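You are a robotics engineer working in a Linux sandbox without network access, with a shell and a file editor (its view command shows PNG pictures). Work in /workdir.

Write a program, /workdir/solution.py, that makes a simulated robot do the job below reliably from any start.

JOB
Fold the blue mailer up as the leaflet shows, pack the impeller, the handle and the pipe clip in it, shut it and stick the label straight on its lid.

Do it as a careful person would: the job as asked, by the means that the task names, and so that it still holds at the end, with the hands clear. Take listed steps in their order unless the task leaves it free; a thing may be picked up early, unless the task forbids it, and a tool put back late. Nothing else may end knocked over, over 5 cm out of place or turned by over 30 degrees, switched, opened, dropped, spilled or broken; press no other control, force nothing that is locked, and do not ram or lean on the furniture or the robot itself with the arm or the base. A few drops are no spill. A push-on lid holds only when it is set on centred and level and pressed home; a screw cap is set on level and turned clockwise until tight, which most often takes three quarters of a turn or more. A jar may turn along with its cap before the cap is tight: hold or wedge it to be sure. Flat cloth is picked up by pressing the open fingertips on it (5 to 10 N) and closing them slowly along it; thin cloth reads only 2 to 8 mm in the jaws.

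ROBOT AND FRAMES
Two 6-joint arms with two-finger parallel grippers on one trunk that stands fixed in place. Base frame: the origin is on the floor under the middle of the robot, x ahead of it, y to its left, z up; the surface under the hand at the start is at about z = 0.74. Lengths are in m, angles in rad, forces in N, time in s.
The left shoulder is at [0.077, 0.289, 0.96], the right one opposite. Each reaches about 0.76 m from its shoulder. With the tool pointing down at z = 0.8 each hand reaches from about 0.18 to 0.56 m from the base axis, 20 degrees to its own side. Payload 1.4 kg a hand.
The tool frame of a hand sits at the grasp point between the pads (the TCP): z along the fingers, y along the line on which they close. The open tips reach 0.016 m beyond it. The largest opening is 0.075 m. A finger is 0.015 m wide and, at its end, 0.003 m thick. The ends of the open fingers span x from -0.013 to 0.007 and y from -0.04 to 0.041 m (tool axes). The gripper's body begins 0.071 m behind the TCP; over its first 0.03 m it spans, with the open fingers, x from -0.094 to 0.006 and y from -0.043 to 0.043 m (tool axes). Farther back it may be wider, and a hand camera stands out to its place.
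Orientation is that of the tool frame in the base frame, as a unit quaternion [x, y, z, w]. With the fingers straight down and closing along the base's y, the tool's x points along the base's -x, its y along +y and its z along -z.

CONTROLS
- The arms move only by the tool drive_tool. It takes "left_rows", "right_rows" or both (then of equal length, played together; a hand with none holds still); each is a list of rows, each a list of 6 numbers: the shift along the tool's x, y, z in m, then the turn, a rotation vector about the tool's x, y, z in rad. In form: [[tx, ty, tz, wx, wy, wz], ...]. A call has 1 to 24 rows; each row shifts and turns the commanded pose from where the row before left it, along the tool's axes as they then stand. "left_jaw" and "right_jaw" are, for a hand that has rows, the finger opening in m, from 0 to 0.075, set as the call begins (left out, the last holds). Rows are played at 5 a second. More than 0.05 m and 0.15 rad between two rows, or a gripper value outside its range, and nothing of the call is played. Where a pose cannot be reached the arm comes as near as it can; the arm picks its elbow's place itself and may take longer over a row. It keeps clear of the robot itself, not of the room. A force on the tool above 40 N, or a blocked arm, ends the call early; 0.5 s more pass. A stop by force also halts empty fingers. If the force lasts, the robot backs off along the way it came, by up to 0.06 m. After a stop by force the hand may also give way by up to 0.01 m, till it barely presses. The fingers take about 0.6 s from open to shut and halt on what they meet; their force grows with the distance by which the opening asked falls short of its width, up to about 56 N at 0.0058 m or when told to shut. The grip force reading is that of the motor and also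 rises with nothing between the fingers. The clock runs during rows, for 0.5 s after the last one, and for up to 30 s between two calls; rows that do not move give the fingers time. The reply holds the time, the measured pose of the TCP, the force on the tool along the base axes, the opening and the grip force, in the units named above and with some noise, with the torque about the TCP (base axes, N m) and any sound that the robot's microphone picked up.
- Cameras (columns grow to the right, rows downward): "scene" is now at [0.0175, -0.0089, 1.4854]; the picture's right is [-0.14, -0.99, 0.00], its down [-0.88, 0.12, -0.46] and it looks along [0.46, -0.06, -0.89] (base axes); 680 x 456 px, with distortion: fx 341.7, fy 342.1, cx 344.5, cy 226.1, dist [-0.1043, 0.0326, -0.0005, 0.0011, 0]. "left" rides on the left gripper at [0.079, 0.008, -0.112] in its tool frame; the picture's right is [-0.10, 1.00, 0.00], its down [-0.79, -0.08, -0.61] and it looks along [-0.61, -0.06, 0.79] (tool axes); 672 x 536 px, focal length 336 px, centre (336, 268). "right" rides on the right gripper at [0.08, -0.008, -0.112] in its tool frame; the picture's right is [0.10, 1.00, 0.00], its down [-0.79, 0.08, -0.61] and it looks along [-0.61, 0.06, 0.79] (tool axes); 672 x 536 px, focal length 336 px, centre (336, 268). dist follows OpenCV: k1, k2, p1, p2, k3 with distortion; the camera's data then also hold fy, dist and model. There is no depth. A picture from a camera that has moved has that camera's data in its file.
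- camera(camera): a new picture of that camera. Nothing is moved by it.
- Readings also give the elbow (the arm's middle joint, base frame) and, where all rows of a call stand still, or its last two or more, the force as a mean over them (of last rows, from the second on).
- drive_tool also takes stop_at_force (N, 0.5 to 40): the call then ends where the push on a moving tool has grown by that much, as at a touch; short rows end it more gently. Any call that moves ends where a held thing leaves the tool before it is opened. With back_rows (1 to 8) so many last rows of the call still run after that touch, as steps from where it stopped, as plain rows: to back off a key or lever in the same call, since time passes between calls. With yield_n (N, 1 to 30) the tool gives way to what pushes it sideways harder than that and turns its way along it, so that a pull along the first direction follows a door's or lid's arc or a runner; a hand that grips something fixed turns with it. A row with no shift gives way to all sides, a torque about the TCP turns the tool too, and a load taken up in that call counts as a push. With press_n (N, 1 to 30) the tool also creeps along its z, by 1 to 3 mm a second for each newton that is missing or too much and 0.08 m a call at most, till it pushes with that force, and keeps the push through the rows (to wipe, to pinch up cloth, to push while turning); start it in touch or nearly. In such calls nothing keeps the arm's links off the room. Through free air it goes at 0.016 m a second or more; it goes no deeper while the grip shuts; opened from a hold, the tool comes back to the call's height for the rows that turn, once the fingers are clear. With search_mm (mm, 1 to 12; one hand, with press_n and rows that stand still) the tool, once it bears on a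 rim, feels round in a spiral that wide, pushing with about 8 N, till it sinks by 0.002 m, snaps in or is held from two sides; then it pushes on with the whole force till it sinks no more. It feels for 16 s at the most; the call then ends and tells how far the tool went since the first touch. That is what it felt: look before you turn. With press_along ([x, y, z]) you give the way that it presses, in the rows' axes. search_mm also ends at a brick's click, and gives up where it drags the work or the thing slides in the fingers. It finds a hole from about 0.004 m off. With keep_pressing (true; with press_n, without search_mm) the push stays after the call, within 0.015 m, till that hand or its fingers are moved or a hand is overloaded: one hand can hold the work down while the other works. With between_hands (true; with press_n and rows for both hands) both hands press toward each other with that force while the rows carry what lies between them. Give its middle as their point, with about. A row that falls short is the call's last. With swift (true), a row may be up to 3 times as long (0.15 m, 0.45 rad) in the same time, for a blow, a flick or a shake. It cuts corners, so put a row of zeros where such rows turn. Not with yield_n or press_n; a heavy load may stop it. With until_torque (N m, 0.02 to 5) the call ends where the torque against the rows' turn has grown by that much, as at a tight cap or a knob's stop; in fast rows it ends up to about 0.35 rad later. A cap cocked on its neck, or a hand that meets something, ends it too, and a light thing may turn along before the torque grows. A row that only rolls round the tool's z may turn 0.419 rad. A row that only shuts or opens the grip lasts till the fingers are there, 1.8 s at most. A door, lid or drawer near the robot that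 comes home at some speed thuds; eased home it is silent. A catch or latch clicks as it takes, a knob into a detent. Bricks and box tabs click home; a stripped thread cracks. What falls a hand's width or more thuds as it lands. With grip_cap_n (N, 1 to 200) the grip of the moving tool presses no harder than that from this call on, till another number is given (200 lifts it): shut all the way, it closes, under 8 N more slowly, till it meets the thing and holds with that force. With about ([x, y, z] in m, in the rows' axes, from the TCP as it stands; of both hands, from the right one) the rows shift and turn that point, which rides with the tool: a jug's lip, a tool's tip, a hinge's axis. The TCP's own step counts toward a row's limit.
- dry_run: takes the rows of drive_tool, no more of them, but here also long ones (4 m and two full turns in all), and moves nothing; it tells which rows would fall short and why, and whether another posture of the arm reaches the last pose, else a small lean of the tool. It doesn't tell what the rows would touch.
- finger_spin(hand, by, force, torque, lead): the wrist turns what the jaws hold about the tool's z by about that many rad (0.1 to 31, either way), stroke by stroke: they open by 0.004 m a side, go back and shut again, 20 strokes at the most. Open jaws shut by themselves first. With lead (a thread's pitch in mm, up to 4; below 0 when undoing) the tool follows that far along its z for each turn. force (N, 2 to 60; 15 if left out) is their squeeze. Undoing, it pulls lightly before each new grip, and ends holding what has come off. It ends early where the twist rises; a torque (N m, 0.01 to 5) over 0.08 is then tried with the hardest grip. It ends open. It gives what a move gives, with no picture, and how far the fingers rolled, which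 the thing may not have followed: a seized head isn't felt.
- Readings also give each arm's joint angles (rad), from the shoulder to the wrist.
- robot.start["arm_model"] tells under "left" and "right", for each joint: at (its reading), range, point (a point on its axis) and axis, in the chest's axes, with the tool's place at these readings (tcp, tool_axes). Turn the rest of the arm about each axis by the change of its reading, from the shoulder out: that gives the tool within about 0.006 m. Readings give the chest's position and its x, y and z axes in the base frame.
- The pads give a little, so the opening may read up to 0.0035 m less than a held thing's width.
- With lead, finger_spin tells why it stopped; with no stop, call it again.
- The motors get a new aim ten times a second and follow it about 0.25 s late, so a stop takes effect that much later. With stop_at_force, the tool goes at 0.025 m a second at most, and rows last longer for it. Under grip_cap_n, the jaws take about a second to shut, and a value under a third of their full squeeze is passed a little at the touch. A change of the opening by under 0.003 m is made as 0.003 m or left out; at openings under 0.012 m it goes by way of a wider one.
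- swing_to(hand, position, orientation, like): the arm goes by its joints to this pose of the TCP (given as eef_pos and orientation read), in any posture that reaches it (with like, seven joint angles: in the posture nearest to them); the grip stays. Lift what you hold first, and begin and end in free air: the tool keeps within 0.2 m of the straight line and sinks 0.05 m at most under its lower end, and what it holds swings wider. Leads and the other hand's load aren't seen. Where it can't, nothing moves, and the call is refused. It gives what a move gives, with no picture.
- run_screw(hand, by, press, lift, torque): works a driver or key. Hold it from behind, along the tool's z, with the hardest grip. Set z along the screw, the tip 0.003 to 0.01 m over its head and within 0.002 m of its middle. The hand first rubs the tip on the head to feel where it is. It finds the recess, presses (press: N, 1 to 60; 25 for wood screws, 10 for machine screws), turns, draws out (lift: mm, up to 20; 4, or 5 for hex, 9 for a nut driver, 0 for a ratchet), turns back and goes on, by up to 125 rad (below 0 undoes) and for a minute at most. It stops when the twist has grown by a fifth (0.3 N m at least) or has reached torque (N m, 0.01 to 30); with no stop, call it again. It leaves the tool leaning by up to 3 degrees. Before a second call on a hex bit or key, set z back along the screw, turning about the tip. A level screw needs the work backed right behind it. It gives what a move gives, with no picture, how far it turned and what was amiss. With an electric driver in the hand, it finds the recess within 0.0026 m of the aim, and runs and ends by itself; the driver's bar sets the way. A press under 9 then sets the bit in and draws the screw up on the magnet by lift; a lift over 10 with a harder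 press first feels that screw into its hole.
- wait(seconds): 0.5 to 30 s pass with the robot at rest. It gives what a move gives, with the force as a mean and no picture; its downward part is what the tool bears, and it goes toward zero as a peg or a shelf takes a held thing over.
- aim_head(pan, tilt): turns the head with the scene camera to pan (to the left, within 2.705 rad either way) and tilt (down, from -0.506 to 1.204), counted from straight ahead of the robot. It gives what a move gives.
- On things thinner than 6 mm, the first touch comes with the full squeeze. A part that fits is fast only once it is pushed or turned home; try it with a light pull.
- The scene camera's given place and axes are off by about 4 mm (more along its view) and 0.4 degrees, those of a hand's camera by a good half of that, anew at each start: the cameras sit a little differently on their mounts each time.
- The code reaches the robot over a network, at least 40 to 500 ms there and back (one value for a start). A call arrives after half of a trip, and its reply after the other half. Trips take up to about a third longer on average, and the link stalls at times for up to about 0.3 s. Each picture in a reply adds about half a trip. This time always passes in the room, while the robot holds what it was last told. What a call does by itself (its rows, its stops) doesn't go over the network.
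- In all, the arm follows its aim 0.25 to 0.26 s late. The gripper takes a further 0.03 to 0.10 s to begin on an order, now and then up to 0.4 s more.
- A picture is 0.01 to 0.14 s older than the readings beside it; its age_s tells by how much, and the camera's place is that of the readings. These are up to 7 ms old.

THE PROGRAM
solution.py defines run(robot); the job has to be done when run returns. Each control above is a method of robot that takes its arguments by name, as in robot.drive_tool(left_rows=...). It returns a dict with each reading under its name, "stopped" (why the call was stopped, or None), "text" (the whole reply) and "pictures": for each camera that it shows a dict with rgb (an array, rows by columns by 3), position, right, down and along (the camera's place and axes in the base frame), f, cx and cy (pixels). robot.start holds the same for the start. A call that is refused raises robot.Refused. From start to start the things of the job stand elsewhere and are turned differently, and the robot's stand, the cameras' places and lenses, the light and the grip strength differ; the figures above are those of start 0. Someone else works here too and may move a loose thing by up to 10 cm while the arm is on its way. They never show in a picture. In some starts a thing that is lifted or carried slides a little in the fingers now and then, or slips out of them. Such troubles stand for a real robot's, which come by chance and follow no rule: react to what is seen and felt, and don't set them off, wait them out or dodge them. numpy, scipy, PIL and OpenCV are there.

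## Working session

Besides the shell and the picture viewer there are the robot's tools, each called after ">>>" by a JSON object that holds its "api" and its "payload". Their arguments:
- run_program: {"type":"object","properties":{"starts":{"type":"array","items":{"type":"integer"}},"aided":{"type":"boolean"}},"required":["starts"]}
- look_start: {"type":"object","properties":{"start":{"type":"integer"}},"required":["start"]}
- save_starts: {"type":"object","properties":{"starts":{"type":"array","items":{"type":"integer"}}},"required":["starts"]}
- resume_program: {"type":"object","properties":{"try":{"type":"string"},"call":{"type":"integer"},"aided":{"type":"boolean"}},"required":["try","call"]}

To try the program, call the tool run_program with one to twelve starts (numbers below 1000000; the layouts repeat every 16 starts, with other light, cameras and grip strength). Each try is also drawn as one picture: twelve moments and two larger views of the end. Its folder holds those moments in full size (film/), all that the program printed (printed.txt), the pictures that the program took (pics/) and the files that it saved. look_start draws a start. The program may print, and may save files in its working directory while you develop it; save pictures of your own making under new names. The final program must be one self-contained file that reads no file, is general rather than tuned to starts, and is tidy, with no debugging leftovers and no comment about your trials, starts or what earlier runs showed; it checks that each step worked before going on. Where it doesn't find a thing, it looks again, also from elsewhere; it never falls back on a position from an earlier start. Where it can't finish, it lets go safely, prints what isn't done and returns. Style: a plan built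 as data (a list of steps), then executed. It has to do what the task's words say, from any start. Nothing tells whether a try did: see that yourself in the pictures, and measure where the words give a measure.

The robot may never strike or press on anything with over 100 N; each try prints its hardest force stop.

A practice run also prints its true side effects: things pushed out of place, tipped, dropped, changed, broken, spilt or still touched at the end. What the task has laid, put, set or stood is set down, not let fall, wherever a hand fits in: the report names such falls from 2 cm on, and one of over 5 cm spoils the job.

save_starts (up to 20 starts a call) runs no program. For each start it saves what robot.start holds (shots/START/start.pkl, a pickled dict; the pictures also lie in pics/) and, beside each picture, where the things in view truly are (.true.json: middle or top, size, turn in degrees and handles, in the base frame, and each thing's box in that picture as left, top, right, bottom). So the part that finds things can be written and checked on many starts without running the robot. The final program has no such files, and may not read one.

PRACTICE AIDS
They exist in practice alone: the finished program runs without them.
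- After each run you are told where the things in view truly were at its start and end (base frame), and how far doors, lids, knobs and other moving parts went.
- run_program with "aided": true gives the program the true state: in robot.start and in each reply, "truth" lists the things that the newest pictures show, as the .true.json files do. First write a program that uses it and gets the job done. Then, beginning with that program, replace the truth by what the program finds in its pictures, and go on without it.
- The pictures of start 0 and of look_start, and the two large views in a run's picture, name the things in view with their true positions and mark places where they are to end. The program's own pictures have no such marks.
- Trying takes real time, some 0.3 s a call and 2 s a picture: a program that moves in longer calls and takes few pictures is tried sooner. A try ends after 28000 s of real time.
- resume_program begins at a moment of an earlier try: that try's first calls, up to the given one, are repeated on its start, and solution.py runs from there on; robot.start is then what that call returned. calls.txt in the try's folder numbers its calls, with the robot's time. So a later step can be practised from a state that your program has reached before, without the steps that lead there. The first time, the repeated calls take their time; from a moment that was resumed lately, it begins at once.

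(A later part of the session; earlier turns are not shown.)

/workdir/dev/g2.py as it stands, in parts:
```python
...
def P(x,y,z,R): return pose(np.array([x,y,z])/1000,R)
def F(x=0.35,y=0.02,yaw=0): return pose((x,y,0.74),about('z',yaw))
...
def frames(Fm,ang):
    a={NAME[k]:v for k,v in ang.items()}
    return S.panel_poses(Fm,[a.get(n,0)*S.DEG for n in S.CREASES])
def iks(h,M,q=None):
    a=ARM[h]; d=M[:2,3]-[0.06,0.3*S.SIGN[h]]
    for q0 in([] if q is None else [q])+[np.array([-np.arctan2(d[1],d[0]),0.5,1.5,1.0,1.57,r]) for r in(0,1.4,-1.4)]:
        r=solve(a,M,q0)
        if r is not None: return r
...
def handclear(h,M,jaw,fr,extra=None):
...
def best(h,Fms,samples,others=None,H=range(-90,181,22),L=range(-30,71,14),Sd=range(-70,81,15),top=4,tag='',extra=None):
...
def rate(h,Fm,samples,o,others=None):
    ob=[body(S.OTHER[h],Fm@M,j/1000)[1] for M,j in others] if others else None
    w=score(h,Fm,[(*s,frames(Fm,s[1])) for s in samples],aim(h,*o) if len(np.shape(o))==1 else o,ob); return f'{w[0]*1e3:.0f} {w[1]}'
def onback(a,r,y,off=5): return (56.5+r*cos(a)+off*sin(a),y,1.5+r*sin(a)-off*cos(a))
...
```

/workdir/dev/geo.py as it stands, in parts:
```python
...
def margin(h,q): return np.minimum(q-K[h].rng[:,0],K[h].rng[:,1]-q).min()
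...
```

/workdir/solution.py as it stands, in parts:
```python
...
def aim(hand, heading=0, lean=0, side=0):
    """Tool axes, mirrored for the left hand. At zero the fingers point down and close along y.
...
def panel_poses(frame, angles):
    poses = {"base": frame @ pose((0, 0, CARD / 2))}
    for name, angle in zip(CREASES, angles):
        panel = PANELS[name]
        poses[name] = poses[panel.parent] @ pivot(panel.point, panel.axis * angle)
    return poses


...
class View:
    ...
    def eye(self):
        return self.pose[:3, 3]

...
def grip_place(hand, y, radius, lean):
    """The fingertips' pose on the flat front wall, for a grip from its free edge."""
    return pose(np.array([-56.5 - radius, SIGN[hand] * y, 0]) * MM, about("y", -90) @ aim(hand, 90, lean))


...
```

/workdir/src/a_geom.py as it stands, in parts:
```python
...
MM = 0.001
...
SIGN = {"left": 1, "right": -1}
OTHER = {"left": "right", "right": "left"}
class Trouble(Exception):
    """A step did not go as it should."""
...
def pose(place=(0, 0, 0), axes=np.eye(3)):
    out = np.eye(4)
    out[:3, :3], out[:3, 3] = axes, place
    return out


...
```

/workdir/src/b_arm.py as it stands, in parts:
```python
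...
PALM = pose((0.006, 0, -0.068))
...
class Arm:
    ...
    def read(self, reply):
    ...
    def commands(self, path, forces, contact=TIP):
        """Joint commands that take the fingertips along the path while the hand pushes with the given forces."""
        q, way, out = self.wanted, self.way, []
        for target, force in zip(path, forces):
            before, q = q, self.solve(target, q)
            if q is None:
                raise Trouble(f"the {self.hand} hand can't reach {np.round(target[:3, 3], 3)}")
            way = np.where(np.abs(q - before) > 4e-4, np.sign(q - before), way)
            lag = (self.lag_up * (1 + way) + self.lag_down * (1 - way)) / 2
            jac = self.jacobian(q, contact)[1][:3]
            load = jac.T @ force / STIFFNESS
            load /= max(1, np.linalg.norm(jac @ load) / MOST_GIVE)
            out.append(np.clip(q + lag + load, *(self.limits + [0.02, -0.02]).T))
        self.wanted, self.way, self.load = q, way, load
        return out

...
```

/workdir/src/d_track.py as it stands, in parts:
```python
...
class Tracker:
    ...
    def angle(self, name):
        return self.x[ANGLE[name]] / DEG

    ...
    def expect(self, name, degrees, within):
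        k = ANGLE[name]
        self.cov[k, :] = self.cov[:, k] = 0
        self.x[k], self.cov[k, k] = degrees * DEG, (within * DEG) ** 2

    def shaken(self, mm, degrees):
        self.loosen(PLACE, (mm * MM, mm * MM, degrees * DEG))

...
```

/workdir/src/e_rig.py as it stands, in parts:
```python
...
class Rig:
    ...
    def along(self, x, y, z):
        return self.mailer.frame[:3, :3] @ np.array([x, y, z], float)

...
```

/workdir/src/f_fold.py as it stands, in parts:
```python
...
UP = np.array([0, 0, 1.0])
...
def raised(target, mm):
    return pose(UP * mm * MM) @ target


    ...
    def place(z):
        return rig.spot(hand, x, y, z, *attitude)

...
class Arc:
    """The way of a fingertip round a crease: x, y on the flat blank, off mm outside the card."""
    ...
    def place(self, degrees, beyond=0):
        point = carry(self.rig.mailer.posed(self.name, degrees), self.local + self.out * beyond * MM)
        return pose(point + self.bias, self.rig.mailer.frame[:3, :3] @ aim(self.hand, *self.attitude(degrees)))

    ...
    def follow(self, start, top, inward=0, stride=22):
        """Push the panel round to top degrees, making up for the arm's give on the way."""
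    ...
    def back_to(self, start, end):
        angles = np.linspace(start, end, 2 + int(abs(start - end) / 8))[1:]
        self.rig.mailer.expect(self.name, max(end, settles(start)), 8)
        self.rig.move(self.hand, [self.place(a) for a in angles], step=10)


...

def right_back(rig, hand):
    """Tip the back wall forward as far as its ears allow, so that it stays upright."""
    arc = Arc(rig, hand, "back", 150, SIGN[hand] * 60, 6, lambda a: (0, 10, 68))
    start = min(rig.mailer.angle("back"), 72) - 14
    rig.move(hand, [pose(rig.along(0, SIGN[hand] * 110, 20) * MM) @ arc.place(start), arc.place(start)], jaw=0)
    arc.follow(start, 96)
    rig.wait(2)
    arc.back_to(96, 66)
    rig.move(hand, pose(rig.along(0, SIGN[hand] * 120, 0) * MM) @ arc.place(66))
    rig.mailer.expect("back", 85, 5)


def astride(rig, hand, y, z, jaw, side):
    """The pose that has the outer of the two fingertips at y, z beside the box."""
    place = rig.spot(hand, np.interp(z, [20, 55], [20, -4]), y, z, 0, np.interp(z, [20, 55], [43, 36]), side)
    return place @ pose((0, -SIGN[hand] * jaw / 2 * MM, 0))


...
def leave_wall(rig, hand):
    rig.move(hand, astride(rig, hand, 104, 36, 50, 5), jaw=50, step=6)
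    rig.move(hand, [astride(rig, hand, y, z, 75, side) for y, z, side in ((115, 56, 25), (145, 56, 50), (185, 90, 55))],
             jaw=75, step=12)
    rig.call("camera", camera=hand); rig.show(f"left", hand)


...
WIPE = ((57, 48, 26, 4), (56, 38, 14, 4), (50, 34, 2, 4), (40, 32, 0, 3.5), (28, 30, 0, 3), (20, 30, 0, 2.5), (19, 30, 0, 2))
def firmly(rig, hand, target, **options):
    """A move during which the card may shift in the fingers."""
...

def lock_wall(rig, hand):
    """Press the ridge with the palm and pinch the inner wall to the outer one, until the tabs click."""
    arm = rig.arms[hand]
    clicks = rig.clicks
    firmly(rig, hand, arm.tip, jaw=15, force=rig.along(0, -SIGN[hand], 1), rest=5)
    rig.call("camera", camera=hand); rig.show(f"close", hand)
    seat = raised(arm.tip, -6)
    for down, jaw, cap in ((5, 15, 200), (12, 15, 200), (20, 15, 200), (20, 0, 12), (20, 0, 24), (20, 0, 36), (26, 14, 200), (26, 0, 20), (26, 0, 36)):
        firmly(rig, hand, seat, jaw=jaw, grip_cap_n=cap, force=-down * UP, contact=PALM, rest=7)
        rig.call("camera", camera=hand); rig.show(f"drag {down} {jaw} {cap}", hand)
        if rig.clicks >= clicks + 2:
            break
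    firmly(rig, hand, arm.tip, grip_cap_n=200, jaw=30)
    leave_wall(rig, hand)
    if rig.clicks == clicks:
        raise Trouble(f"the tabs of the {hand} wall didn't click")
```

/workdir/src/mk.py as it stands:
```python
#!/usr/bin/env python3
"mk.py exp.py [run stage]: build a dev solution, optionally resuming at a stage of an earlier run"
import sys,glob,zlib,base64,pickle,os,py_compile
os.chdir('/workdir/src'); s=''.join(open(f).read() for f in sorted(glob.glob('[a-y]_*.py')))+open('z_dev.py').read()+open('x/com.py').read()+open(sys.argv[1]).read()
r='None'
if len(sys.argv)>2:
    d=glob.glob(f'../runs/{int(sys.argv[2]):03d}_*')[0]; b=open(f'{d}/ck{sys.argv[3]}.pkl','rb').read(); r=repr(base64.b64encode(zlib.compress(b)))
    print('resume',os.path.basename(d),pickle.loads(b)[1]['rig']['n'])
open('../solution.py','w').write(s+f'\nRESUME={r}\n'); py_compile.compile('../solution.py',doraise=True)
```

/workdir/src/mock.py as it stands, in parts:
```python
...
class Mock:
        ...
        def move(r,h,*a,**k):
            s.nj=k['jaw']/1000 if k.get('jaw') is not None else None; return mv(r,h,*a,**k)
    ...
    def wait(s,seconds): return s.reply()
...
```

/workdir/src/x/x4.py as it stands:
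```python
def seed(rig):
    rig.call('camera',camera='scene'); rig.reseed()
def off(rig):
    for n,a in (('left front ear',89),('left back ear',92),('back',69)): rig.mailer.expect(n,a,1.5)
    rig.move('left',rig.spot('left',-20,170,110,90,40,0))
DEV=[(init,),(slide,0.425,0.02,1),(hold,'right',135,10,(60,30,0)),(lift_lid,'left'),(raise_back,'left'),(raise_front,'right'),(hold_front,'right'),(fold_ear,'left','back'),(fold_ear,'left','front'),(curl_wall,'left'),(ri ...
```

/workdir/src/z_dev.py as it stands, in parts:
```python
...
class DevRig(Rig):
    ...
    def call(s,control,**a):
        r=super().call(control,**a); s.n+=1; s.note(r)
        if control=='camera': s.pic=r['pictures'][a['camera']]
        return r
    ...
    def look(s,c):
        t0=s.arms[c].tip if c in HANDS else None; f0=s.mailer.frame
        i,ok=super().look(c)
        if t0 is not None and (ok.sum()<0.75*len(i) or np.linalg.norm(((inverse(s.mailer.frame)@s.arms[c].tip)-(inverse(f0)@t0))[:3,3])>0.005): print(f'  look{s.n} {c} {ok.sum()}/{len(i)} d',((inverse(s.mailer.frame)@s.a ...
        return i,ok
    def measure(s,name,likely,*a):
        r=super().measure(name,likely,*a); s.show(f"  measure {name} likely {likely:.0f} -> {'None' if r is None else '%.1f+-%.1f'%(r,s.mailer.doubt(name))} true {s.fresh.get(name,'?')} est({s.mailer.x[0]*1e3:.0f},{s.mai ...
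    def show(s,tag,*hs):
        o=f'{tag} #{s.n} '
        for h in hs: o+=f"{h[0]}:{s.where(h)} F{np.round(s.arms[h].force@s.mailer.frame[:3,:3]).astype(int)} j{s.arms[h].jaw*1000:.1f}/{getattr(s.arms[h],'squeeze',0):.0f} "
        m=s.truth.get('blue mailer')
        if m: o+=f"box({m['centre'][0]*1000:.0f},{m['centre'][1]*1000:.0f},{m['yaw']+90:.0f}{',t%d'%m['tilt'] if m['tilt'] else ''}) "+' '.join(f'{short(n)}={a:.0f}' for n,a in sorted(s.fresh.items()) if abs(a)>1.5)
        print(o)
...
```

>>> {"api": "resume_program", "payload": {"try": "058_start11", "call": 237, "aided": true}}

```text
start 11: the program ran to its end; ended at 515 s after 38 calls; force stops 0; side effects: wp mailer front is still touched; picture: runs/060_start11/film.png
truly, at the start (base frame, m): blue mailer middle [0.256, 0.042, 0.741], turned -98.0 degrees; impeller middle [0.341, 0.363, 0.748], turned -130.0 degrees; blue mailer inside top [0.26, 0.042, 0.743], turned -98.0 degrees; handle middle [0.527, 0.298, 0.748], turned 97.0 degrees; pipe clip middle [0.423, 0.427, 0.748], turned 170.0 degrees; label middle [0.232, -0.3, 0.815], turned -119.0 degrees; label feeder middle [0.264, -0.319, 0.777], turned -119.0 degrees; blue mailer right lid wing middle [0.419, -0.084, 0.741], turned to 0.0 degrees (shut 90.0, open 0.0); blue mailer right inner wall middle [0.228, -0.152, 0.741], turned to 0.0 degrees (shut 90.0, open 0.0); blue mailer right back ear middle [0.329, -0.079, 0.741], turned to 0.0 degrees (shut 90.0, open 0.0); blue mailer right wall top middle [0.234, -0.116, 0.741], turned to 0.0 degrees (shut 90.0, open 0.0); blue mailer right outer wall middle [0.239, -0.079, 0.741], turned to -0.0 degrees (shut 90.0, open 0.0); blue mailer lid middle [0.434, 0.017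, 0.741], turned to -0.0 degrees (shut 90.0, open 0.0); blue mailer tuck flap middle [0.518, 0.006, 0.741], turned to -0.0 degrees (shut 90.0, open 0.0); blue mailer back wall middle [0.346, 0.03, 0.741], turned to -0.0 degrees (shut 90.0, open 0.0); blue mailer left inner wall middle [0.283, 0.237, 0.741], turned to 0.0 degrees (shut 90.0, open 0.0)
truly, at the end (base frame, m): blue mailer middle [0.398, 0.017, 0.741], turned -98.0 degrees; impeller middle [0.341, 0.363, 0.748], turned -130.0 degrees; blue mailer inside top [0.402, 0.016, 0.743], turned -98.0 degrees; handle middle [0.527, 0.298, 0.748], turned 97.0 degrees; pipe clip middle [0.423, 0.427, 0.748], turned 170.0 degrees; label middle [0.232, -0.3, 0.815], turned -119.0 degrees; blue mailer front wall middle [0.342, 0.025, 0.775], turned to 90.5 degrees (shut 90.0, open 0.0); blue mailer right front ear middle [0.327, -0.084, 0.774], turned to 1.1 degrees (shut 90.0, open 0.0); blue mailer left wall top middle [0.417, 0.151, 0.794], turned to 40.7 degrees (shut 90.0, open 0.0); blue mailer left inner wall middle [0.413, 0.12, 0.81], turned to 70.2 degrees (shut 90.0, open 0.0); blue mailer left lid wing middle [0.471, 0.108, 0.864], turned to 15.8 degrees (shut 90.0, open 0.0); blue mailer right outer wall middle [0.38, -0.104, 0.742], turned to 0.4 degrees (shut 90.0, open 0.0); blue mailer left outer wall middle [0.414, 0.128, 0.766], turned to 46.4 degrees (shut 90.0, open 0.0); blue mailer back wall middle [0.457, 0.008, 0.775], turned to 83.5 degrees (shut 90.0, open 0.0); blue mailer left front ear middle [0.379, 0.106, 0.774], turned to 89.2 degrees (shut 90.0, open 0.0); blue mailer left back ear middle [0.445, 0.098, 0.777], turned to 85.6 degrees (shut 90.0, open 0.0)
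truly, parts that move: blue mailer right lid wing turns from 90 (shut) to 0 (open) degrees: 0 at the start, 0 to 0 on the way, 0 at the end; blue mailer right inner wall turns from 90 (shut) to 0 (open) degrees: 0 at the start, 0 to 0 on the way, 0 at the end; blue mailer right back ear turns from 90 (shut) to 0 (open) degrees: 0 at the start, 0 to 0 on the way, 0 at the end; blue mailer right wall top turns from 90 (shut) to 0 (open) degrees: 0 at the start, 0 to 0 on the way, 0 at the end; blue mailer right outer wall turns from 90 (shut) to 0 (open) degrees: -0 at the start, -0 to 0.5 on the way, 0.4 at the end; blue mailer lid turns from 90 (shut) to 0 (open) degrees: -0 at the start, -0 to 4.6 on the way, 4.6 at the end; blue mailer tuck flap turns from 90 (shut) to 0 (open) degrees: -0 at the start, -0 to -0 on the way, -0 at the end; blue mailer back wall turns from 90 (shut) to 0 (open) degrees: -0 at the start, -0 to 84.5 on the way, 83.5 at the end
 #239 l:[-16.2  65.3  60.9] F[ 0  2 -2] j48.2/1 box(394,19,-7) back=84 front=91 lbe=90 lfe=89 li=74 lo=86 lt=35 lw=16
stroke 56 38 [13.6 -1.8 10. ] #241 l:[-14.7  67.4  50.6] F[-3  3  1] j38.9/0 box(394,19,-7) back=84 front=91 lbe=90 lfe=89 li=92 lo=87 lt=42 lw=16
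stroke 50 34 [18.8 -2.5 14.3] #243 l:[-9.3 65.8 43.4] F[-4  3  1] j34.3/1 box(394,19,-7) back=84 front=91 lbe=90 lfe=90 li=97 lo=90 lt=46 lw=16
stroke 40 32 [19.4 -2.5 15.3] #245 l:[ 5.3 67.1 38.4] F[-3  2  2] j31.4/1 box(396,18,-7) back=84 front=91 lbe=90 lfe=90 li=103 lo=90 lt=48 lw=16
stroke 28 30 [16.4 -2.2 13.6] #247 l:[19.5 68.5 30.9] F[-1  1  3] j29.7/1 box(396,17,-8) back=84 front=91 lbe=90 lfe=90 li=107 lo=90 lt=50 lw=16
stroke 20 30 [13.  -1.7 11.5] #249 l:[25.7 68.2 23.5] F[-1  0  3] j29.7/1 box(396,17,-8) back=84 front=91 lbe=89 lfe=90 li=109 lo=89 lt=51 lw=16
stroke 19 30 [ 9.2 -1.2  9.1] #251 l:[26.3 67.4 23. ] F[ 0 -1  3] j29.7/1 box(396,17,-8) back=84 front=91 lbe=89 lfe=90 li=109 lo=89 lt=51 lw=16
== 13 lock_wall left @251 t=477.4
close #253 l:[27.6 71.5 22.3] F[0 3 4] j13.9/3 box(396,16,-8) back=84 front=91 lbe=90 lfe=90 li=120 lo=90 lt=54 lw=16
drag 5 15 200 #255 l:[28.1 75.1 18.7] F[-3  1 11] j13.5/1 box(396,16,-8) back=84 front=91 lbe=90 lfe=90 li=114 lo=90 lt=62 lw=16
drag 12 15 200 #257 l:[28.1 76.3 17.1] F[-2  0 19] j13.5/0 box(396,16,-8) back=84 front=91 lbe=90 lfe=90 li=106 lo=90 lt=70 lw=16
drag 20 15 200 #259 l:[25.4 77.3 14.4] F[-3  0 27] j13.5/1 box(396,16,-8) back=84 front=91 lbe=90 lfe=90 li=106 lo=90 lt=70 lw=16
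drag 20 0 12 #261 l:[26.2 76.9 14.7] F[-4  1 27] j12.5/10 box(396,16,-8) back=84 front=91 lbe=90 lfe=90 li=108 lo=90 lt=69 lw=16
drag 20 0 24 #263 l:[26.1 77.6 14.5] F[-4  3 28] j10.2/26 box(396,16,-8) back=84 front=91 lbe=91 lfe=91 li=110 lo=90 lt=69 lw=16
drag 20 0 36 #265 l:[26.2 78.2 14.7] F[-3  0 26] j8.9/36 box(396,16,-8) back=84 front=91 lbe=90 lfe=90 li=109 lo=90 lt=71 lw=16
drag 26 14 200 #267 l:[21.8 79.1  8.4] F[-4  0 30] j13.9/0 box(396,16,-8) back=84 front=91 lbe=90 lfe=90 li=109 lo=90 lt=70 lw=16
drag 26 0 20 #269 l:[21.6 80.5  8.4] F[-4  3 32] j9.9/20 box(396,16,-8) back=84 front=91 lbe=91 lfe=91 li=110 lo=90 lt=69 lw=16
drag 26 0 36 #271 l:[21.9 80.7  8.5] F[-5  3 30] j8.9/35 box(397,16,-8) back=84 front=91 lbe=90 lfe=90 li=109 lo=90 lt=71 lw=16
left #275 l:[ -4.3 162.7 121. ] F[ 1 -1 -3] j74.6/0 box(398,17,-8) back=84 front=90 lbe=86 lfe=89 li=70 lo=46 lt=41 lw=16
EXC Trouble("the tabs of the left wall didn't click") [('lock_wall', 1018)]
```

```bash
cd /workdir; for r in 038 044 053; do echo "--- $r"; grep -E "back" runs/${r}_start11/printed.txt | cut -c1-210 | head -32; done
```

```text
--- 038
up #68 l:[139.   75.9  98.5] F[ 6 -1 -5] j0 box(389,22,-5) back=48 lw=26 lid=7
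  measure back likely 20 -> 22.1+-1.3 true 21.4 est(387,23,-5) #71 box(389,22,-5) back=21 lw=22
== 4 raise_back left @74 t=141.9
   arc 67 now 62 b9 #76 l:[94.7 62.2 58.8] F[6 2 2] j0 box(389,22,-5) back=59 lw=22 lid=-4
   arc 84 now 92 b-4 #78 l:[59.7 55.7 58.2] F[-2 -1  2] j0 box(389,22,-5) back=88 lw=22
   arc 114 now 129 b0 #80 l:[22.9 58.3 51.7] F[7 1 0] j0 box(389,22,-5) back=127 lw=22
   arc 134 now 135 b-2 #82 l:[19.4 58.6 47. ] F[7 1 1] j0 box(389,22,-5) back=131 lw=22 lid=-5
  arc 134 now 135 b-2 shift[ 9.6 -2.8  4.7] #82 l:[19.4 58.6 47. ] F[7 1 1] j0 box(389,22,-5) back=131 lw=22 lid=-5
  measure back likely 77 -> 73.4+-0.7 true 73.7 est(387,23,-5) #85 box(389,22,-5) back=74 lw=22
   arc 75 now 83 b-1 #87 l:[69.2 54.3 59.4] F[-7 -3  2] j0 box(389,22,-5) back=79 lw=22
   arc 105 now 116 b-5 #89 l:[37.1 61.7 53. ] F[ 8  3 -1] j0 box(389,22,-5) back=114 lw=22
   arc 132 now 134 b-3 #91 l:[21.4 60.6 46.8] F[7 2 0] j0 box(389,22,-5) back=130 lw=22 lid=-3
   arc 139 now 136 b-3 #93 l:[19.9 60.4 45. ] F[8 0 2] j0 box(389,22,-5) back=132 lw=22 lid=-6
   arc 141 now 137 b-4 #95 l:[18.9 60.1 43.9] F[9 2 2] j0 box(389,22,-5) back=133 lw=22 lid=-8
   arc 142 now 138 b-4 #97 l:[18.3 59.9 43.4] F[7 1 2] j0 box(389,22,-5) back=134 lw=22 lid=-8
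   arc 142 now 138 b-4 #99 l:[18.1 59.5 43.2] F[8 2 3] j0 box(389,22,-5) back=134 lw=22 lid=-9
   arc 142 now 139 b-3 #101 l:[17.5 59.1 43. ] F[8 2 2] j0 box(389,22,-5) back=135 lw=22 lid=-9
   arc 142 now 139 b-2 #103 l:[16.8 58.2 43.7] F[9 1 2] j0 box(389,22,-5) back=135 lw=22 lid=-9
   arc 142 now 140 b-2 #105 l:[15.8 57.4 43.8] F[10  2  3] j0 box(389,22,-5) back=135 lw=22 lid=-10
   arc 142 now 140 b-1 #107 l:[15.3 57.3 43.9] F[9 0 2] j0 box(389,22,-5) back=136 lbe=-2 lw=22 lid=-10 rbe=-2
  arc 142 now 140 b-1 shift[-12.3  -6.4   5.5] #107 l:[15.3 57.3 43.9] F[9 0 2] j0 box(389,22,-5) back=136 lbe=-2 lw=22 lid=-10 rbe=-2
  measure back likely 80 -> 77.4+-0.7 true 77.6 est(387,23,-5) #110 box(389,22,-5) back=78 lw=22
hold #121 r:[ 24.6 -30.4  -0.8] F[-2 -2 25] j0 box(391,23,-5) back=77 lw=22
edge #129 l:[-125.    44.8    1.3] F[-12   2   7] j0 box(391,23,-5) back=77
   arc 12 now 79 b-34 #131 l:[-64.   22.4  35.6] F[ 0  0 -2] j0 box(396,23,-8) back=76
  arc 12 now 79 b-34 shift[ -3.2  16.  -21. ] #131 l:[-64.   22.4  35.6] F[ 0  0 -2] j0 box(396,23,-8) back=76
  measure front likely 39 -> 6.2+-1.7 true 0.2 est(388,21,-6) #137 box(396,23,-8) back=76
edge #145 l:[-116.5   43.7    0.4] F[-9  1  2] j0 box(401,24,-11) back=76
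   arc 12 now 79 b-36 #147 l:[-55.2  26.4  32.9] F[ 0 -1 -3] j0 box(402,24,-11) back=76
  arc 12 now 79 b-36 shift[ -2.9  12.5 -19.9] #147 l:[-55.2  26.4  32.9] F[ 0 -1 -3] j0 box(402,24,-11) back=76
  measure front likely 39 -> 17.0+-2.0 true -0.0 est(389,21,-7) #152 box(402,24,-11) back=76
   arc 32 now 59 b-10 #157 l:[-95.2  59.9  45.2] F[ 2 -1 -2] j0 box(402,24,-11) back=76
--- 044
== 4 raise_back left @74 t=141.9
   arc 69 now 66 b-5 #76 l:[106.1  58.4  98.3] F[-5  0  2] j0 box(390,21,-6) back=64 lw=22 lid=4
   arc 79 now 80 b-1 #78 l:[ 81.1  51.  111.3] F[ 3  0 -3] j0 box(390,21,-6) back=77 lw=22 lid=4
   arc 85 now 85 b2 #80 l:[ 71.7  49.6 116.2] F[ 7  2 -2] j0 box(390,21,-6) back=82 lw=22 lid=4
   arc 88 now 89 b4 #82 l:[ 65.5  50.1 118.3] F[ 8  3 -2] j0 box(390,21,-6) back=86 lw=22 lid=4
  arc 88 now 89 b4 shift[ 0.4 -0.8  1.2] #82 l:[ 65.5  50.1 118.3] F[ 8  3 -2] j0 box(390,21,-6) back=86 lw=22 lid=4
hold #92 r:[   5.4 -151.9   -1.3] F[ 0 -1 25] j0 box(390,21,-6) back=42 lw=22
   arc 62 now 62 b1 #94 l:[114.7  54.  100.2] F[-6 -3  2] j0 box(390,21,-6,t1) back=62 lw=22
   arc 84 now 84 b-6 #96 l:[ 73.5  51.4 107.9] F[ 8  2 -3] j0 box(390,21,-6) back=82 lw=22 lid=2
   arc 106 now 106 b2 #98 l:[ 30.8  51.9 113.8] F[ 6  2 -1] j0 box(390,21,-6) back=104 lw=22 lid=4
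   arc 128 now 128 b2 #100 l:[-9.  51.4 96.4] F[ 6  1 -2] j0 box(390,21,-6) back=126 lw=22 lid=4
   arc 142 now 139 b-1 #102 l:[-25.2  51.7  79.6] F[5 1 0] j0 box(390,21,-6) back=136 lbe=-2 lw=22 lid=6 rbe=-2
   arc 146 now 144 b-1 #104 l:[-30.4  51.7  73.1] F[7 1 1] j0 box(390,21,-6) back=139 lbe=-6 lw=22 lid=9 rbe=-6
   arc 149 now 146 b-1 #106 l:[-33.7  50.3  68.4] F[6 1 1] j0 box(390,21,-6) back=141 lbe=-9 lw=22 lid=11 rbe=-9
   arc 151 now 151 b-2 #108 l:[-38.1  50.7  61.1] F[2 0 5] j0 box(390,21,-6) back=143 lbe=-14 lw=22 lid=15 rbe=-14
  arc 151 now 151 b-2 shift[-8.4  2.7 -5.1] #108 l:[-38.1  50.7  61.1] F[2 0 5] j0 box(390,21,-6) back=143 lbe=-14 lw=22 lid=15 rbe=-14
  measure back likely 87 -> 88.4+-0.6 true 85.0 est(387,21,-6) #112 box(390,21,-6) back=85 lbe=-5 lw=22 lid=5 rbe=-5
--- 053
carried #178 l:[-60.   45.1  38.1] F[-3  1  4] j2 box(404,106,-6) back=66 front=90 rbe=81
  arc 148 now 150 b-1 shift[ 1.2 -0.7 -1.8] #192 r:[-30.8 -54.2  36.1] F[-2 -3  1] j0 box(413,105,-6) back=66 front=88 rbe=81 rfe=151
  measure right front ear likely 86 -> None true 90.2 est(410,104,-6) #196 box(413,105,-6) back=66 front=88 rbe=81 rfe=90
== 12 right_back right @197 t=397.4
  arc 96 now 96 b-1 shift[ 4.  -0.9  7.2] #201 r:[ 53.5 -58.4  93.9] F[ 5  0 -3] j0 box(410,105,-6) back=92 front=89 lw=22 lid=5 rbe=81 rfe=90 rw=8
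up #212 r:[ -4.3 -94.8 121.6] F[ 0 -2 -3] j0 box(408,105,-6) back=82 front=89 rbe=88 rfe=90 ri=5 ro=81 rt=6
stroke 56 38 #218 r:[ -2.5 -59.4  72.1] F[-3 -8  4] j38 box(409,108,-5) back=82 front=90 rbe=90 rfe=90 ri=24 ro=90 rt=70
stroke 52 32 #220 r:[ -2.7 -60.9  66. ] F[-3 -7  5] j32 box(409,108,-5) back=83 front=90 rbe=90 rfe=90 ri=36 ro=90 rt=78
stroke 44 27 #222 r:[ -0.9 -63.4  59.2] F[-2 -7  6] j27 box(409,108,-5) back=84 front=90 rbe=90 rfe=90 ri=45 ro=90 rt=87
stroke 36 19 #225 r:[  0.4 -68.2  47.7] F[-1 -2  6] j18 box(409,108,-5) back=84 front=90 lid=4 rbe=90 rfe=90 ri=71 ro=90 rt=91
stroke 30 11 #227 r:[  1.8 -70.   47. ] F[-2 -1 12] j16 box(410,109,-5) back=84 front=90 lid=4 rbe=90 rfe=90 ri=76 ro=90 rt=89
drag 3 #229 r:[  2.6 -71.1  45.6] F[-2 -2 13] j16 box(410,109,-5) back=84 front=90 lid=4 rbe=89 rfe=90 ri=76 ro=90 rt=89
drag 12 #231 r:[  0.7 -71.   38.5] F[-3  0 16] j18 box(410,109,-5) back=84 front=90 lid=4 rbe=89 rfe=90 ri=75 ro=89 rt=90
left #235 r:[  -5.7 -163.   120.9] F[ 2  3 -3] j75 box(409,106,-5) back=84 front=90 lbe=-5 rfe=89 ri=43 ro=49 rt=52
```

```bash
cd /workdir/src; python3 - <<'E'
s=open('f_fold.py').read()
s=s.replace("((5, 15, 200), (12, 15, 200), (20, 15, 200), (20, 0, 12), (20, 0, 24), (20, 0, 36), (26, 14, 200), (26, 0, 20), (26, 0, 36))","((5, 15, 200), (12, 15, 200), (10, 0, 36), (10, 0, 4), (16, 0, 4), (22, 0, 4), (28, 0, 4), (16, 0, 50), (16, 0, 4), (22, 0, 4), (28, 0, 4))")
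open('f_fold.py','w').write(s)
E
./mk.py x/x4.py 60 13 && python3 mock.py 11
```

```text
resume 060_start11 251
== 13 lock_wall left @251 l:left wing -1@251-276(26,67,17) l:left front ear -2@257-275(26,67,17) l:left back ear -3@257-275(26,67,17) l:cross -20@257-273(26,67,17)
EXC Trouble("the tabs of the left wall didn't click") [('lock_wall', 1018)]
```

>>> {"api": "resume_program", "payload": {"try": "060_start11", "call": 251, "aided": true}}

```text
start 11: the program ran to its end; ended at 520 s after 28 calls; force stops 0; side effects: wp mailer front is still touched; picture: runs/061_start11/film.png
truly, at the start (base frame, m): blue mailer middle [0.256, 0.042, 0.741], turned -98.0 degrees; impeller middle [0.341, 0.363, 0.748], turned -130.0 degrees; blue mailer inside top [0.26, 0.042, 0.743], turned -98.0 degrees; handle middle [0.527, 0.298, 0.748], turned 97.0 degrees; pipe clip middle [0.423, 0.427, 0.748], turned 170.0 degrees; label middle [0.232, -0.3, 0.815], turned -119.0 degrees; label feeder middle [0.264, -0.319, 0.777], turned -119.0 degrees; blue mailer right lid wing middle [0.419, -0.084, 0.741], turned to 0.0 degrees (shut 90.0, open 0.0); blue mailer right inner wall middle [0.228, -0.152, 0.741], turned to 0.0 degrees (shut 90.0, open 0.0); blue mailer right back ear middle [0.329, -0.079, 0.741], turned to 0.0 degrees (shut 90.0, open 0.0); blue mailer right wall top middle [0.234, -0.116, 0.741], turned to 0.0 degrees (shut 90.0, open 0.0); blue mailer right outer wall middle [0.239, -0.079, 0.741], turned to -0.0 degrees (shut 90.0, open 0.0); blue mailer lid middle [0.434, 0.017, 0.741], turned to -0.0 degrees (shut 90.0, open 0.0); blue mailer tuck flap middle [0.518, 0.006, 0.741], turned to -0.0 degrees (shut 90.0,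 open 0.0); blue mailer back wall middle [0.346, 0.03, 0.741], turned to -0.0 degrees (shut 90.0, open 0.0); blue mailer left inner wall middle [0.283, 0.237, 0.741], turned to 0.0 degrees (shut 90.0, open 0.0)
truly, at the end (base frame, m): blue mailer middle [0.397, 0.016, 0.741], turned -98.0 degrees; impeller middle [0.341, 0.363, 0.748], turned -130.0 degrees; blue mailer inside top [0.401, 0.016, 0.743], turned -98.0 degrees; handle middle [0.527, 0.298, 0.748], turned 97.0 degrees; pipe clip middle [0.423, 0.427, 0.748], turned 170.0 degrees; label middle [0.232, -0.3, 0.815], turned -119.0 degrees; blue mailer front wall middle [0.342, 0.024, 0.775], turned to 90.7 degrees (shut 90.0, open 0.0); blue mailer right front ear middle [0.327, -0.085, 0.774], turned to 1.1 degrees (shut 90.0, open 0.0); blue mailer left wall top middle [0.416, 0.147, 0.797], turned to 41.4 degrees (shut 90.0, open 0.0); blue mailer left inner wall middle [0.411, 0.116, 0.811], turned to 70.2 degrees (shut 90.0, open 0.0); blue mailer left lid wing middle [0.471, 0.108, 0.864], turned to 15.8 degrees (shut 90.0, open 0.0); blue mailer right outer wall middle [0.38, -0.105, 0.742], turned to 0.4 degrees (shut 90.0, open 0.0); blue mailer left outer wall middle [0.413, 0.126, 0.768], turned to 49.8 degrees (shut 90.0, open 0.0); blue mailer back wall middle [0.457, 0.008, 0.775], turned to 83.5 degrees (shut 90.0, open 0.0); blue mailer left front ear middle [0.379, 0.105, 0.774], turned to 89.2 degrees (shut 90.0, open 0.0); blue mailer left back ear middle [0.444, 0.097, 0.777], turned to 85.7 degrees (shut 90.0, open 0.0)
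truly, parts that move: blue mailer right lid wing turns from 90 (shut) to 0 (open) degrees: 0 at the start, 0 to 0 on the way, 0 at the end; blue mailer right inner wall turns from 90 (shut) to 0 (open) degrees: 0 at the start, 0 to 0 on the way, 0 at the end; blue mailer right back ear turns from 90 (shut) to 0 (open) degrees: 0 at the start, 0 to 0 on the way, 0 at the end; blue mailer right wall top turns from 90 (shut) to 0 (open) degrees: 0 at the start, 0 to 0 on the way, 0 at the end; blue mailer right outer wall turns from 90 (shut) to 0 (open) degrees: -0 at the start, -0 to 0.5 on the way, 0.4 at the end; blue mailer lid turns from 90 (shut) to 0 (open) degrees: -0 at the start, -0 to 4.6 on the way, 4.6 at the end; blue mailer tuck flap turns from 90 (shut) to 0 (open) degrees: -0 at the start, -0 to -0 on the way, -0 at the end; blue mailer back wall turns from 90 (shut) to 0 (open) degrees: -0 at the start, -0 to 84.5 on the way, 83.5 at the end
== 13 lock_wall left @251 t=477.4
close #253 l:[27.5 71.7 22.2] F[-2  3  4] j13.9/2 box(396,16,-8) back=84 front=91 lbe=90 lfe=90 li=120 lo=90 lt=54 lw=16
drag 5 15 200 #255 l:[28.3 75.1 18.9] F[-2  0 11] j13.5/1 box(396,16,-8) back=84 front=91 lbe=90 lfe=90 li=114 lo=90 lt=61 lw=16
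drag 12 15 200 #257 l:[28.  76.2 17.2] F[-2  1 19] j13.5/0 box(396,16,-8) back=84 front=91 lbe=90 lfe=90 li=106 lo=90 lt=70 lw=16
drag 10 0 36 #259 l:[28.5 77.3 17.4] F[-3  2 17] j8.9/33 box(396,16,-8) back=84 front=91 lbe=90 lfe=90 li=110 lo=90 lt=70 lw=16
drag 10 0 4 #261 l:[28.5 77.3 17.4] F[-3  1 17] j8.9/32 box(396,16,-8) back=84 front=91 lbe=90 lfe=90 li=110 lo=90 lt=70 lw=16
drag 16 0 4 #263 l:[28.  78.  16.2] F[-2  1 24] j8.9/33 box(396,16,-8) back=84 front=91 lbe=90 lfe=90 li=110 lo=90 lt=70 lw=16
drag 22 0 4 #265 l:[23.1 80.1  9.8] F[-1  0 28] j8.9/32 box(396,16,-8) back=84 front=91 lbe=90 lfe=90 li=110 lo=90 lt=70 lw=16
drag 28 0 4 #267 l:[21.4 80.8  7.8] F[-4  1 32] j8.9/33 box(397,16,-8) back=84 front=91 lbe=90 lfe=90 li=109 lo=90 lt=71 lw=16
drag 16 0 50 #269 l:[27.9 78.1 16.1] F[-5  2 24] j8.9/32 box(397,16,-8) back=84 front=91 lbe=90 lfe=90 li=109 lo=90 lt=71 lw=16
drag 16 0 4 #271 l:[27.8 78.2 16.1] F[-5  2 24] j8.9/32 box(397,16,-8) back=84 front=91 lbe=90 lfe=90 li=109 lo=90 lt=71 lw=16
drag 22 0 4 #273 l:[23.8 80.2 10.6] F[-2  1 27] j8.9/33 box(397,16,-8) back=84 front=91 lbe=90 lfe=90 li=109 lo=90 lt=71 lw=16
drag 28 0 4 #275 l:[21.2 80.4  7.9] F[ 0  0 31] j8.9/33 box(397,16,-8) back=84 front=91 lbe=90 lfe=90 li=109 lo=90 lt=71 lw=16
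left #279 l:[ -4.7 162.9 120.6] F[ 0 -1 -4] j74.6/0 box(397,16,-8) back=84 front=91 lbe=86 lfe=89 li=70 lo=50 lt=41 lw=16
EXC Trouble("the tabs of the left wall didn't click") [('lock_wall', 1018)]
```

```bash
cd /workdir/src
python3 - <<'E'
s=open('f_fold.py').read()
a=s.index('def right_back'); b=s.index('def astride')
s=s[:a]+'''def bear_down(rig, hand, force):
    rig.move(hand, rig.arms[hand].goal, force=-force * UP)


def right_back(rig, hand, top):
    """Tip the back wall forward as far as its ears allow, so that it stays upright."""
    arc = Arc(rig, hand, "back", 108, SIGN[hand] * 62, 6, lambda a: (0, 4, 72))
    start = min(rig.mailer.angle("back"), 72) - 18
    rig.move(hand, [pose(rig.along(0, SIGN[hand] * 120, 50) * MM) @ arc.place(start), pose(rig.along(0, SIGN[hand] * 60, 0) * MM) @ arc.place(start)], jaw=0, settle=1)
    rig.look(hand)
    rig.move(hand, arc.place(start), step=12)
    bear_down(rig, OTHER[hand], 15)
    arc.follow(start, top)
    rig.wait(2)
    arc.back_to(top, 60)
    bear_down(rig, OTHER[hand], 4)
    rig.move(hand, pose(rig.along(0, SIGN[hand] * 120, 10) * MM) @ arc.place(60))
    rig.mailer.shaken(2, 1)
    rig.mailer.expect("lid", -3, 3)
    rig.measure("back", top - 10, 68, 92, "scene", hand)


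'''+s[b:]
s=s[:s.index('def lock_wall')]+'''def lock_wall(rig, hand):
    """Pinch the inner wall to the outer one, then press the ridge with the palm until the tabs click."""
    arm = rig.arms[hand]
    clicks = rig.clicks
    firmly(rig, hand, arm.tip, jaw=0, grip_cap_n=32, force=rig.along(0, -SIGN[hand], 1), rest=9)
    rig.call("camera", camera=hand); rig.show(f"close", hand)
    seat = raised(arm.tip, -6)
    for down in (3, 10, 16, 22, 28):
        firmly(rig, hand, seat, force=-down * UP, contact=PALM, rest=5)
        rig.call("camera", camera=hand); rig.show(f"drag {down}", hand)
        if rig.clicks >= clicks + 2:
            break
    firmly(rig, hand, arm.tip, grip_cap_n=200, jaw=30)
    leave_wall(rig, hand)
    if rig.clicks == clicks:
        raise Trouble(f"the tabs of the {hand} wall didn't click")
'''
open('f_fold.py','w').write(s)
s=open('x/x4.py').read()
s=s[:s.index("(curl_wall,'left')")]+"(right_back,'left',89),(curl_wall,'left'),(wipe_wall,'left',WIPE),(lock_wall,'left'),(stop,)]\n"
open('x/x4.py','w').write(s)
E
./mk.py x/x4.py 49 9 && python3 mock.py 11
```

```text
resume 049_start11 194
== 9 right_back left 89 @194
EXC Trouble("the left hand can't reach [0.5 0.2 0.8]") [('right_back', 923), ('move', 30), ('move', 634), ('commands', 20), ('commands', 166)]
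```

```bash
cd /workdir/dev; cat > /tmp/t.py <<'E'
from g2 import *
import solution as S
hold=(S.panel_poses(np.eye(4),[90*S.DEG if n=='front' else 0 for n in S.CREASES])['front']@S.grip_place('right',25,38,35),2)
for y,r in((62,52),(70,50),(70,40)):
    sm=[(onback(a,r,y,7),dict(back=min(93,a+(12 if a<60 else 0)),front=90,lfe=90,lbe=90,lw=22),0) for a in(54,72,93)]
    best('left',[F(0.39,0.02,-7),F(0.43,0.0,3)],sm,[hold],H=range(-60,61,15),L=range(-10,51,10),Sd=range(30,86,10),tag=f'{y} {r}')
E
PYTHONPATH=/workdir/dev python3 /tmp/t.py
```

```text
Traceback (most recent call last):
  File "/tmp/t.py", line 1, in <module>
    from g2 import *
  File "/workdir/dev/g2.py", line 3, in <module>
    import geo,numpy as np,cv2,solution as S
  File "/workdir/dev/geo.py", line 2, in <module>
    import pickle,cv2
ModuleNotFoundError: No module named 'cv2'
```

```bash
cd /workdir/dev; echo $PYTHONPATH; cp /tmp/t.py t.py; python3 t.py
```

```text
62 52 
70 50 
70 40 
```

```bash
cd /workdir/dev; cat > t.py <<'E'
from g2 import *
import solution as S
hold=(S.panel_poses(np.eye(4),[90*S.DEG if n=='front' else 0 for n in S.CREASES])['front']@S.grip_place('right',25,38,35),2)
for y,r in((62,52),(70,50),(70,40)):
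  for a in(60,72,93):
    sm=[(onback(a,r,y,7),dict(back=min(93,a+(8 if a<61 else 0)),front=90,lfe=90,lbe=90,lw=22),0)]
    print(y,r,a,[rate('left',F(0.39,0.02,-7),sm,o,[hold]) for o in((0,10,68),(0,4,72),(-10,10,60),(-20,5,55),(0,0,55))])
    best('left',[F(0.39,0.02,-7)],sm,[hold],H=range(-60,61,15),L=range(-10,51,10),Sd=range(30,86,10),tag=f'{y} {r}',top=2)
E
python3 t.py
```

```text
62 52 60 ['-20 cross', '-20 cross', '-20 cross', '-20 cross', '-20 cross']
62 52 (0, 0, 80) 8 back
62 52 72 ['-20 cross', '-20 cross', '-20 cross', '-20 cross', '-20 cross']
62 52 
62 52 93 ['-20 cross', '-20 cross', '-20 cross', '-20 cross', '3 back']
62 52 (0, -10, 40) 17 lid | (45, 30, 60) 12 back
70 50 60 ['2 left wing', '6 left wing', '-20 cross', '-20 cross', '-1 left wing']
70 50 (45, 40, 70) 13 left wing
70 50 72 ['-20 cross', '-20 cross', '-20 cross', '-20 cross', '-20 cross']
70 50 
70 50 93 ['-20 cross', '16 back', '-20 cross', '-20 cross', '13 left wing']
70 50 (0, -10, 54) 23 left back ear | (60, 40, 50) 16 left wing
70 40 60 ['-20 cross', '12 left wing', '-20 cross', '-20 cross', '-20 cross']
70 40 (22, 30, 70) 12 left wing | (0, -10, 48) -1 left wing
70 40 72 ['-20 cross', '-20 cross', '-20 cross', '-20 cross', '-20 cross']
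70 40 
70 40 93 ['-20 cross', '16 back', '-20 cross', '-20 cross', '6 back']
70 40 (15, 10, 74) 20 table | (0, -10, 40) 17 back
```

```bash
cd /workdir/dev; cat > t.py <<'E'
from g2 import *
import solution as S
hold=(S.panel_poses(np.eye(4),[90*S.DEG if n=='front' else 0 for n in S.CREASES])['front']@S.grip_place('right',25,38,35),2)
for y,r in((74,52),(74,44)):
    sm=[(onback(a,r,y,7),dict(back=min(93,a+(8 if a<61 else 0)),front=90,lfe=90,lbe=90,lw=22,lid=-4),0) for a in(60,72,82,93)]
    best('left',[F(0.39,0.02,-7),F(0.42,0.0,2)],sm,[hold],H=range(-30,61,10),L=range(-10,51,8),Sd=range(50,86,7),tag=f'{y} {r}',top=3)
    for o in((0,4,72),(0,8,80),(15,14,78),(22,20,76)):
        for s in sm:
            M=F(0.39,0.02,-7)@P(*s[0],aim('left',*o)); print(o,{k:round(v*1e3) for k,v in handclear('left',M,0,frames(F(0.39,0.02,-7),s[1])).items() if v<0.01},iks('left',M) is not None)
E
python3 t.py
```

```text
74 52 (50, 46, 71) 14 left wing
(0, 4, 72) {'left wing': 9} True
(0, 4, 72) {'left wing': 8, 'cross': -20} True
(0, 4, 72) {'left wing': 8} True
(0, 4, 72) {} True
(0, 8, 80) {} True
(0, 8, 80) {'cross': -20} True
(0, 8, 80) {} True
(0, 8, 80) {} True
(15, 14, 78) {} True
(15, 14, 78) {} True
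(15, 14, 78) {} True
(15, 14, 78) {} True
(22, 20, 76) {} True
(22, 20, 76) {} True
(22, 20, 76) {} True
(22, 20, 76) {} True
74 44 (40, 34, 71) 14 table
(0, 4, 72) {} True
(0, 4, 72) {'cross': -20} True
(0, 4, 72) {} True
(0, 4, 72) {} True
(0, 8, 80) {'table': 5} True
(0, 8, 80) {'table': 10, 'cross': -20} True
(0, 8, 80) {} True
(0, 8, 80) {} True
(15, 14, 78) {'table': 7} True
(15, 14, 78) {} True
(15, 14, 78) {} True
(15, 14, 78) {} True
(22, 20, 76) {'table': 10} True
(22, 20, 76) {} True
(22, 20, 76) {} True
(22, 20, 76) {} True
```

```bash
cd /workdir/src; python3 - <<'E'
s=open('f_fold.py').read()
s=s.replace('''"back", 108, SIGN[hand] * 62, 6, lambda a: (0, 4, 72))''','''"back", 108, SIGN[hand] * 72, 6, lambda a: (18, 20, 76))''')
s=s.replace("rig.along(0, SIGN[hand] * 120, 50)","rig.along(0, SIGN[hand] * 105, 50)").replace("rig.along(0, SIGN[hand] * 120, 10)","rig.along(0, SIGN[hand] * 105, 10)")
open('f_fold.py','w').write(s)
E
./mk.py x/x4.py 49 9 && python3 mock.py 11
```

```text
resume 049_start11 194
== 9 right_back left 89 @194
EXC Trouble("the left hand can't reach [0.5 0.2 0.8]") [('right_back', 923), ('move', 30), ('move', 634), ('commands', 20), ('commands', 166)]
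```

```bash
cd /workdir/dev; cat > t.py <<'E'
from g2 import *
import solution as S
Fm=F(0.393,0.018,-7)
for o in((0,10,68),(18,20,76),(0,15,74),(10,20,70),(30,30,70)):
    print(o,[[ (lambda q:'-' if q is None else round(geo.margin('left',q),2))(iks('left',Fm@P(x,y,z,aim('left',*o)))) for y in(72,130,180)] for x,z in((95,40),(95,90),(60,52))])
E
python3 t.py; cd ../src; sed -i 's/np.round(target\[:3, 3\], 3)}/np.round(target[:3, 3], 3).tolist()}/' b_arm.py; ./mk.py x/x4.py 49 9 && python3 mock.py 11 v
```

```text
(0, 10, 68) [[np.float64(0.38), np.float64(0.35), np.float64(0.35)], [np.float64(0.38), np.float64(0.35), np.float64(0.35)], [np.float64(0.38), np.float64(0.35), np.float64(0.35)]]
(18, 20, 76) [[np.float64(0.2), np.float64(0.06), '-'], [np.float64(0.2), '-', '-'], [np.float64(0.2), np.float64(0.22), '-']]
(0, 15, 74) [[np.float64(0.33), np.float64(0.26), np.float64(0.24)], [np.float64(0.33), np.float64(0.26), np.float64(0.23)], [np.float64(0.32), np.float64(0.25), np.float64(0.23)]]
(10, 20, 70) [[np.float64(0.34), np.float64(0.3), np.float64(0.3)], [np.float64(0.34), np.float64(0.3), np.float64(0.3)], [np.float64(0.33), np.float64(0.3), np.float64(0.3)]]
(30, 30, 70) [[np.float64(0.27), np.float64(0.17), '-'], [np.float64(0.27), np.float64(0.09), '-'], [np.float64(0.27), np.float64(0.28), '-']]
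resume 049_start11 194
== 9 right_back left 89 @194 t=379.1
EXC Trouble("the left hand can't reach [0.474, 0.173, 0.832]") [('right_back', 923), ('move', 30), ('move', 634), ('commands', 20), ('commands', 166)]
```

```bash
cd /workdir/src; sed -i 's/lambda a: (18, 20, 76))/lambda a: (5, 12, 73))/' f_fold.py; ./mk.py x/x4.py 49 9 && python3 mock.py 11
```

```text
resume 049_start11 194
== 9 right_back left 89 @194 r:front 2@197-203(-60,-22,41) l:cross -20@198-202(81,72,47)
== 10 curl_wall left @206 r:front 2@208-210(-60,-22,41)
== 11 wipe_wall left ((57, 48, 26, 4), (56, 38, 14
== 12 lock_wall left @229 l:cross -20@229-239(20,76,19)
EXC Trouble("the tabs of the left wall didn't click") [('lock_wall', 1028)]
```

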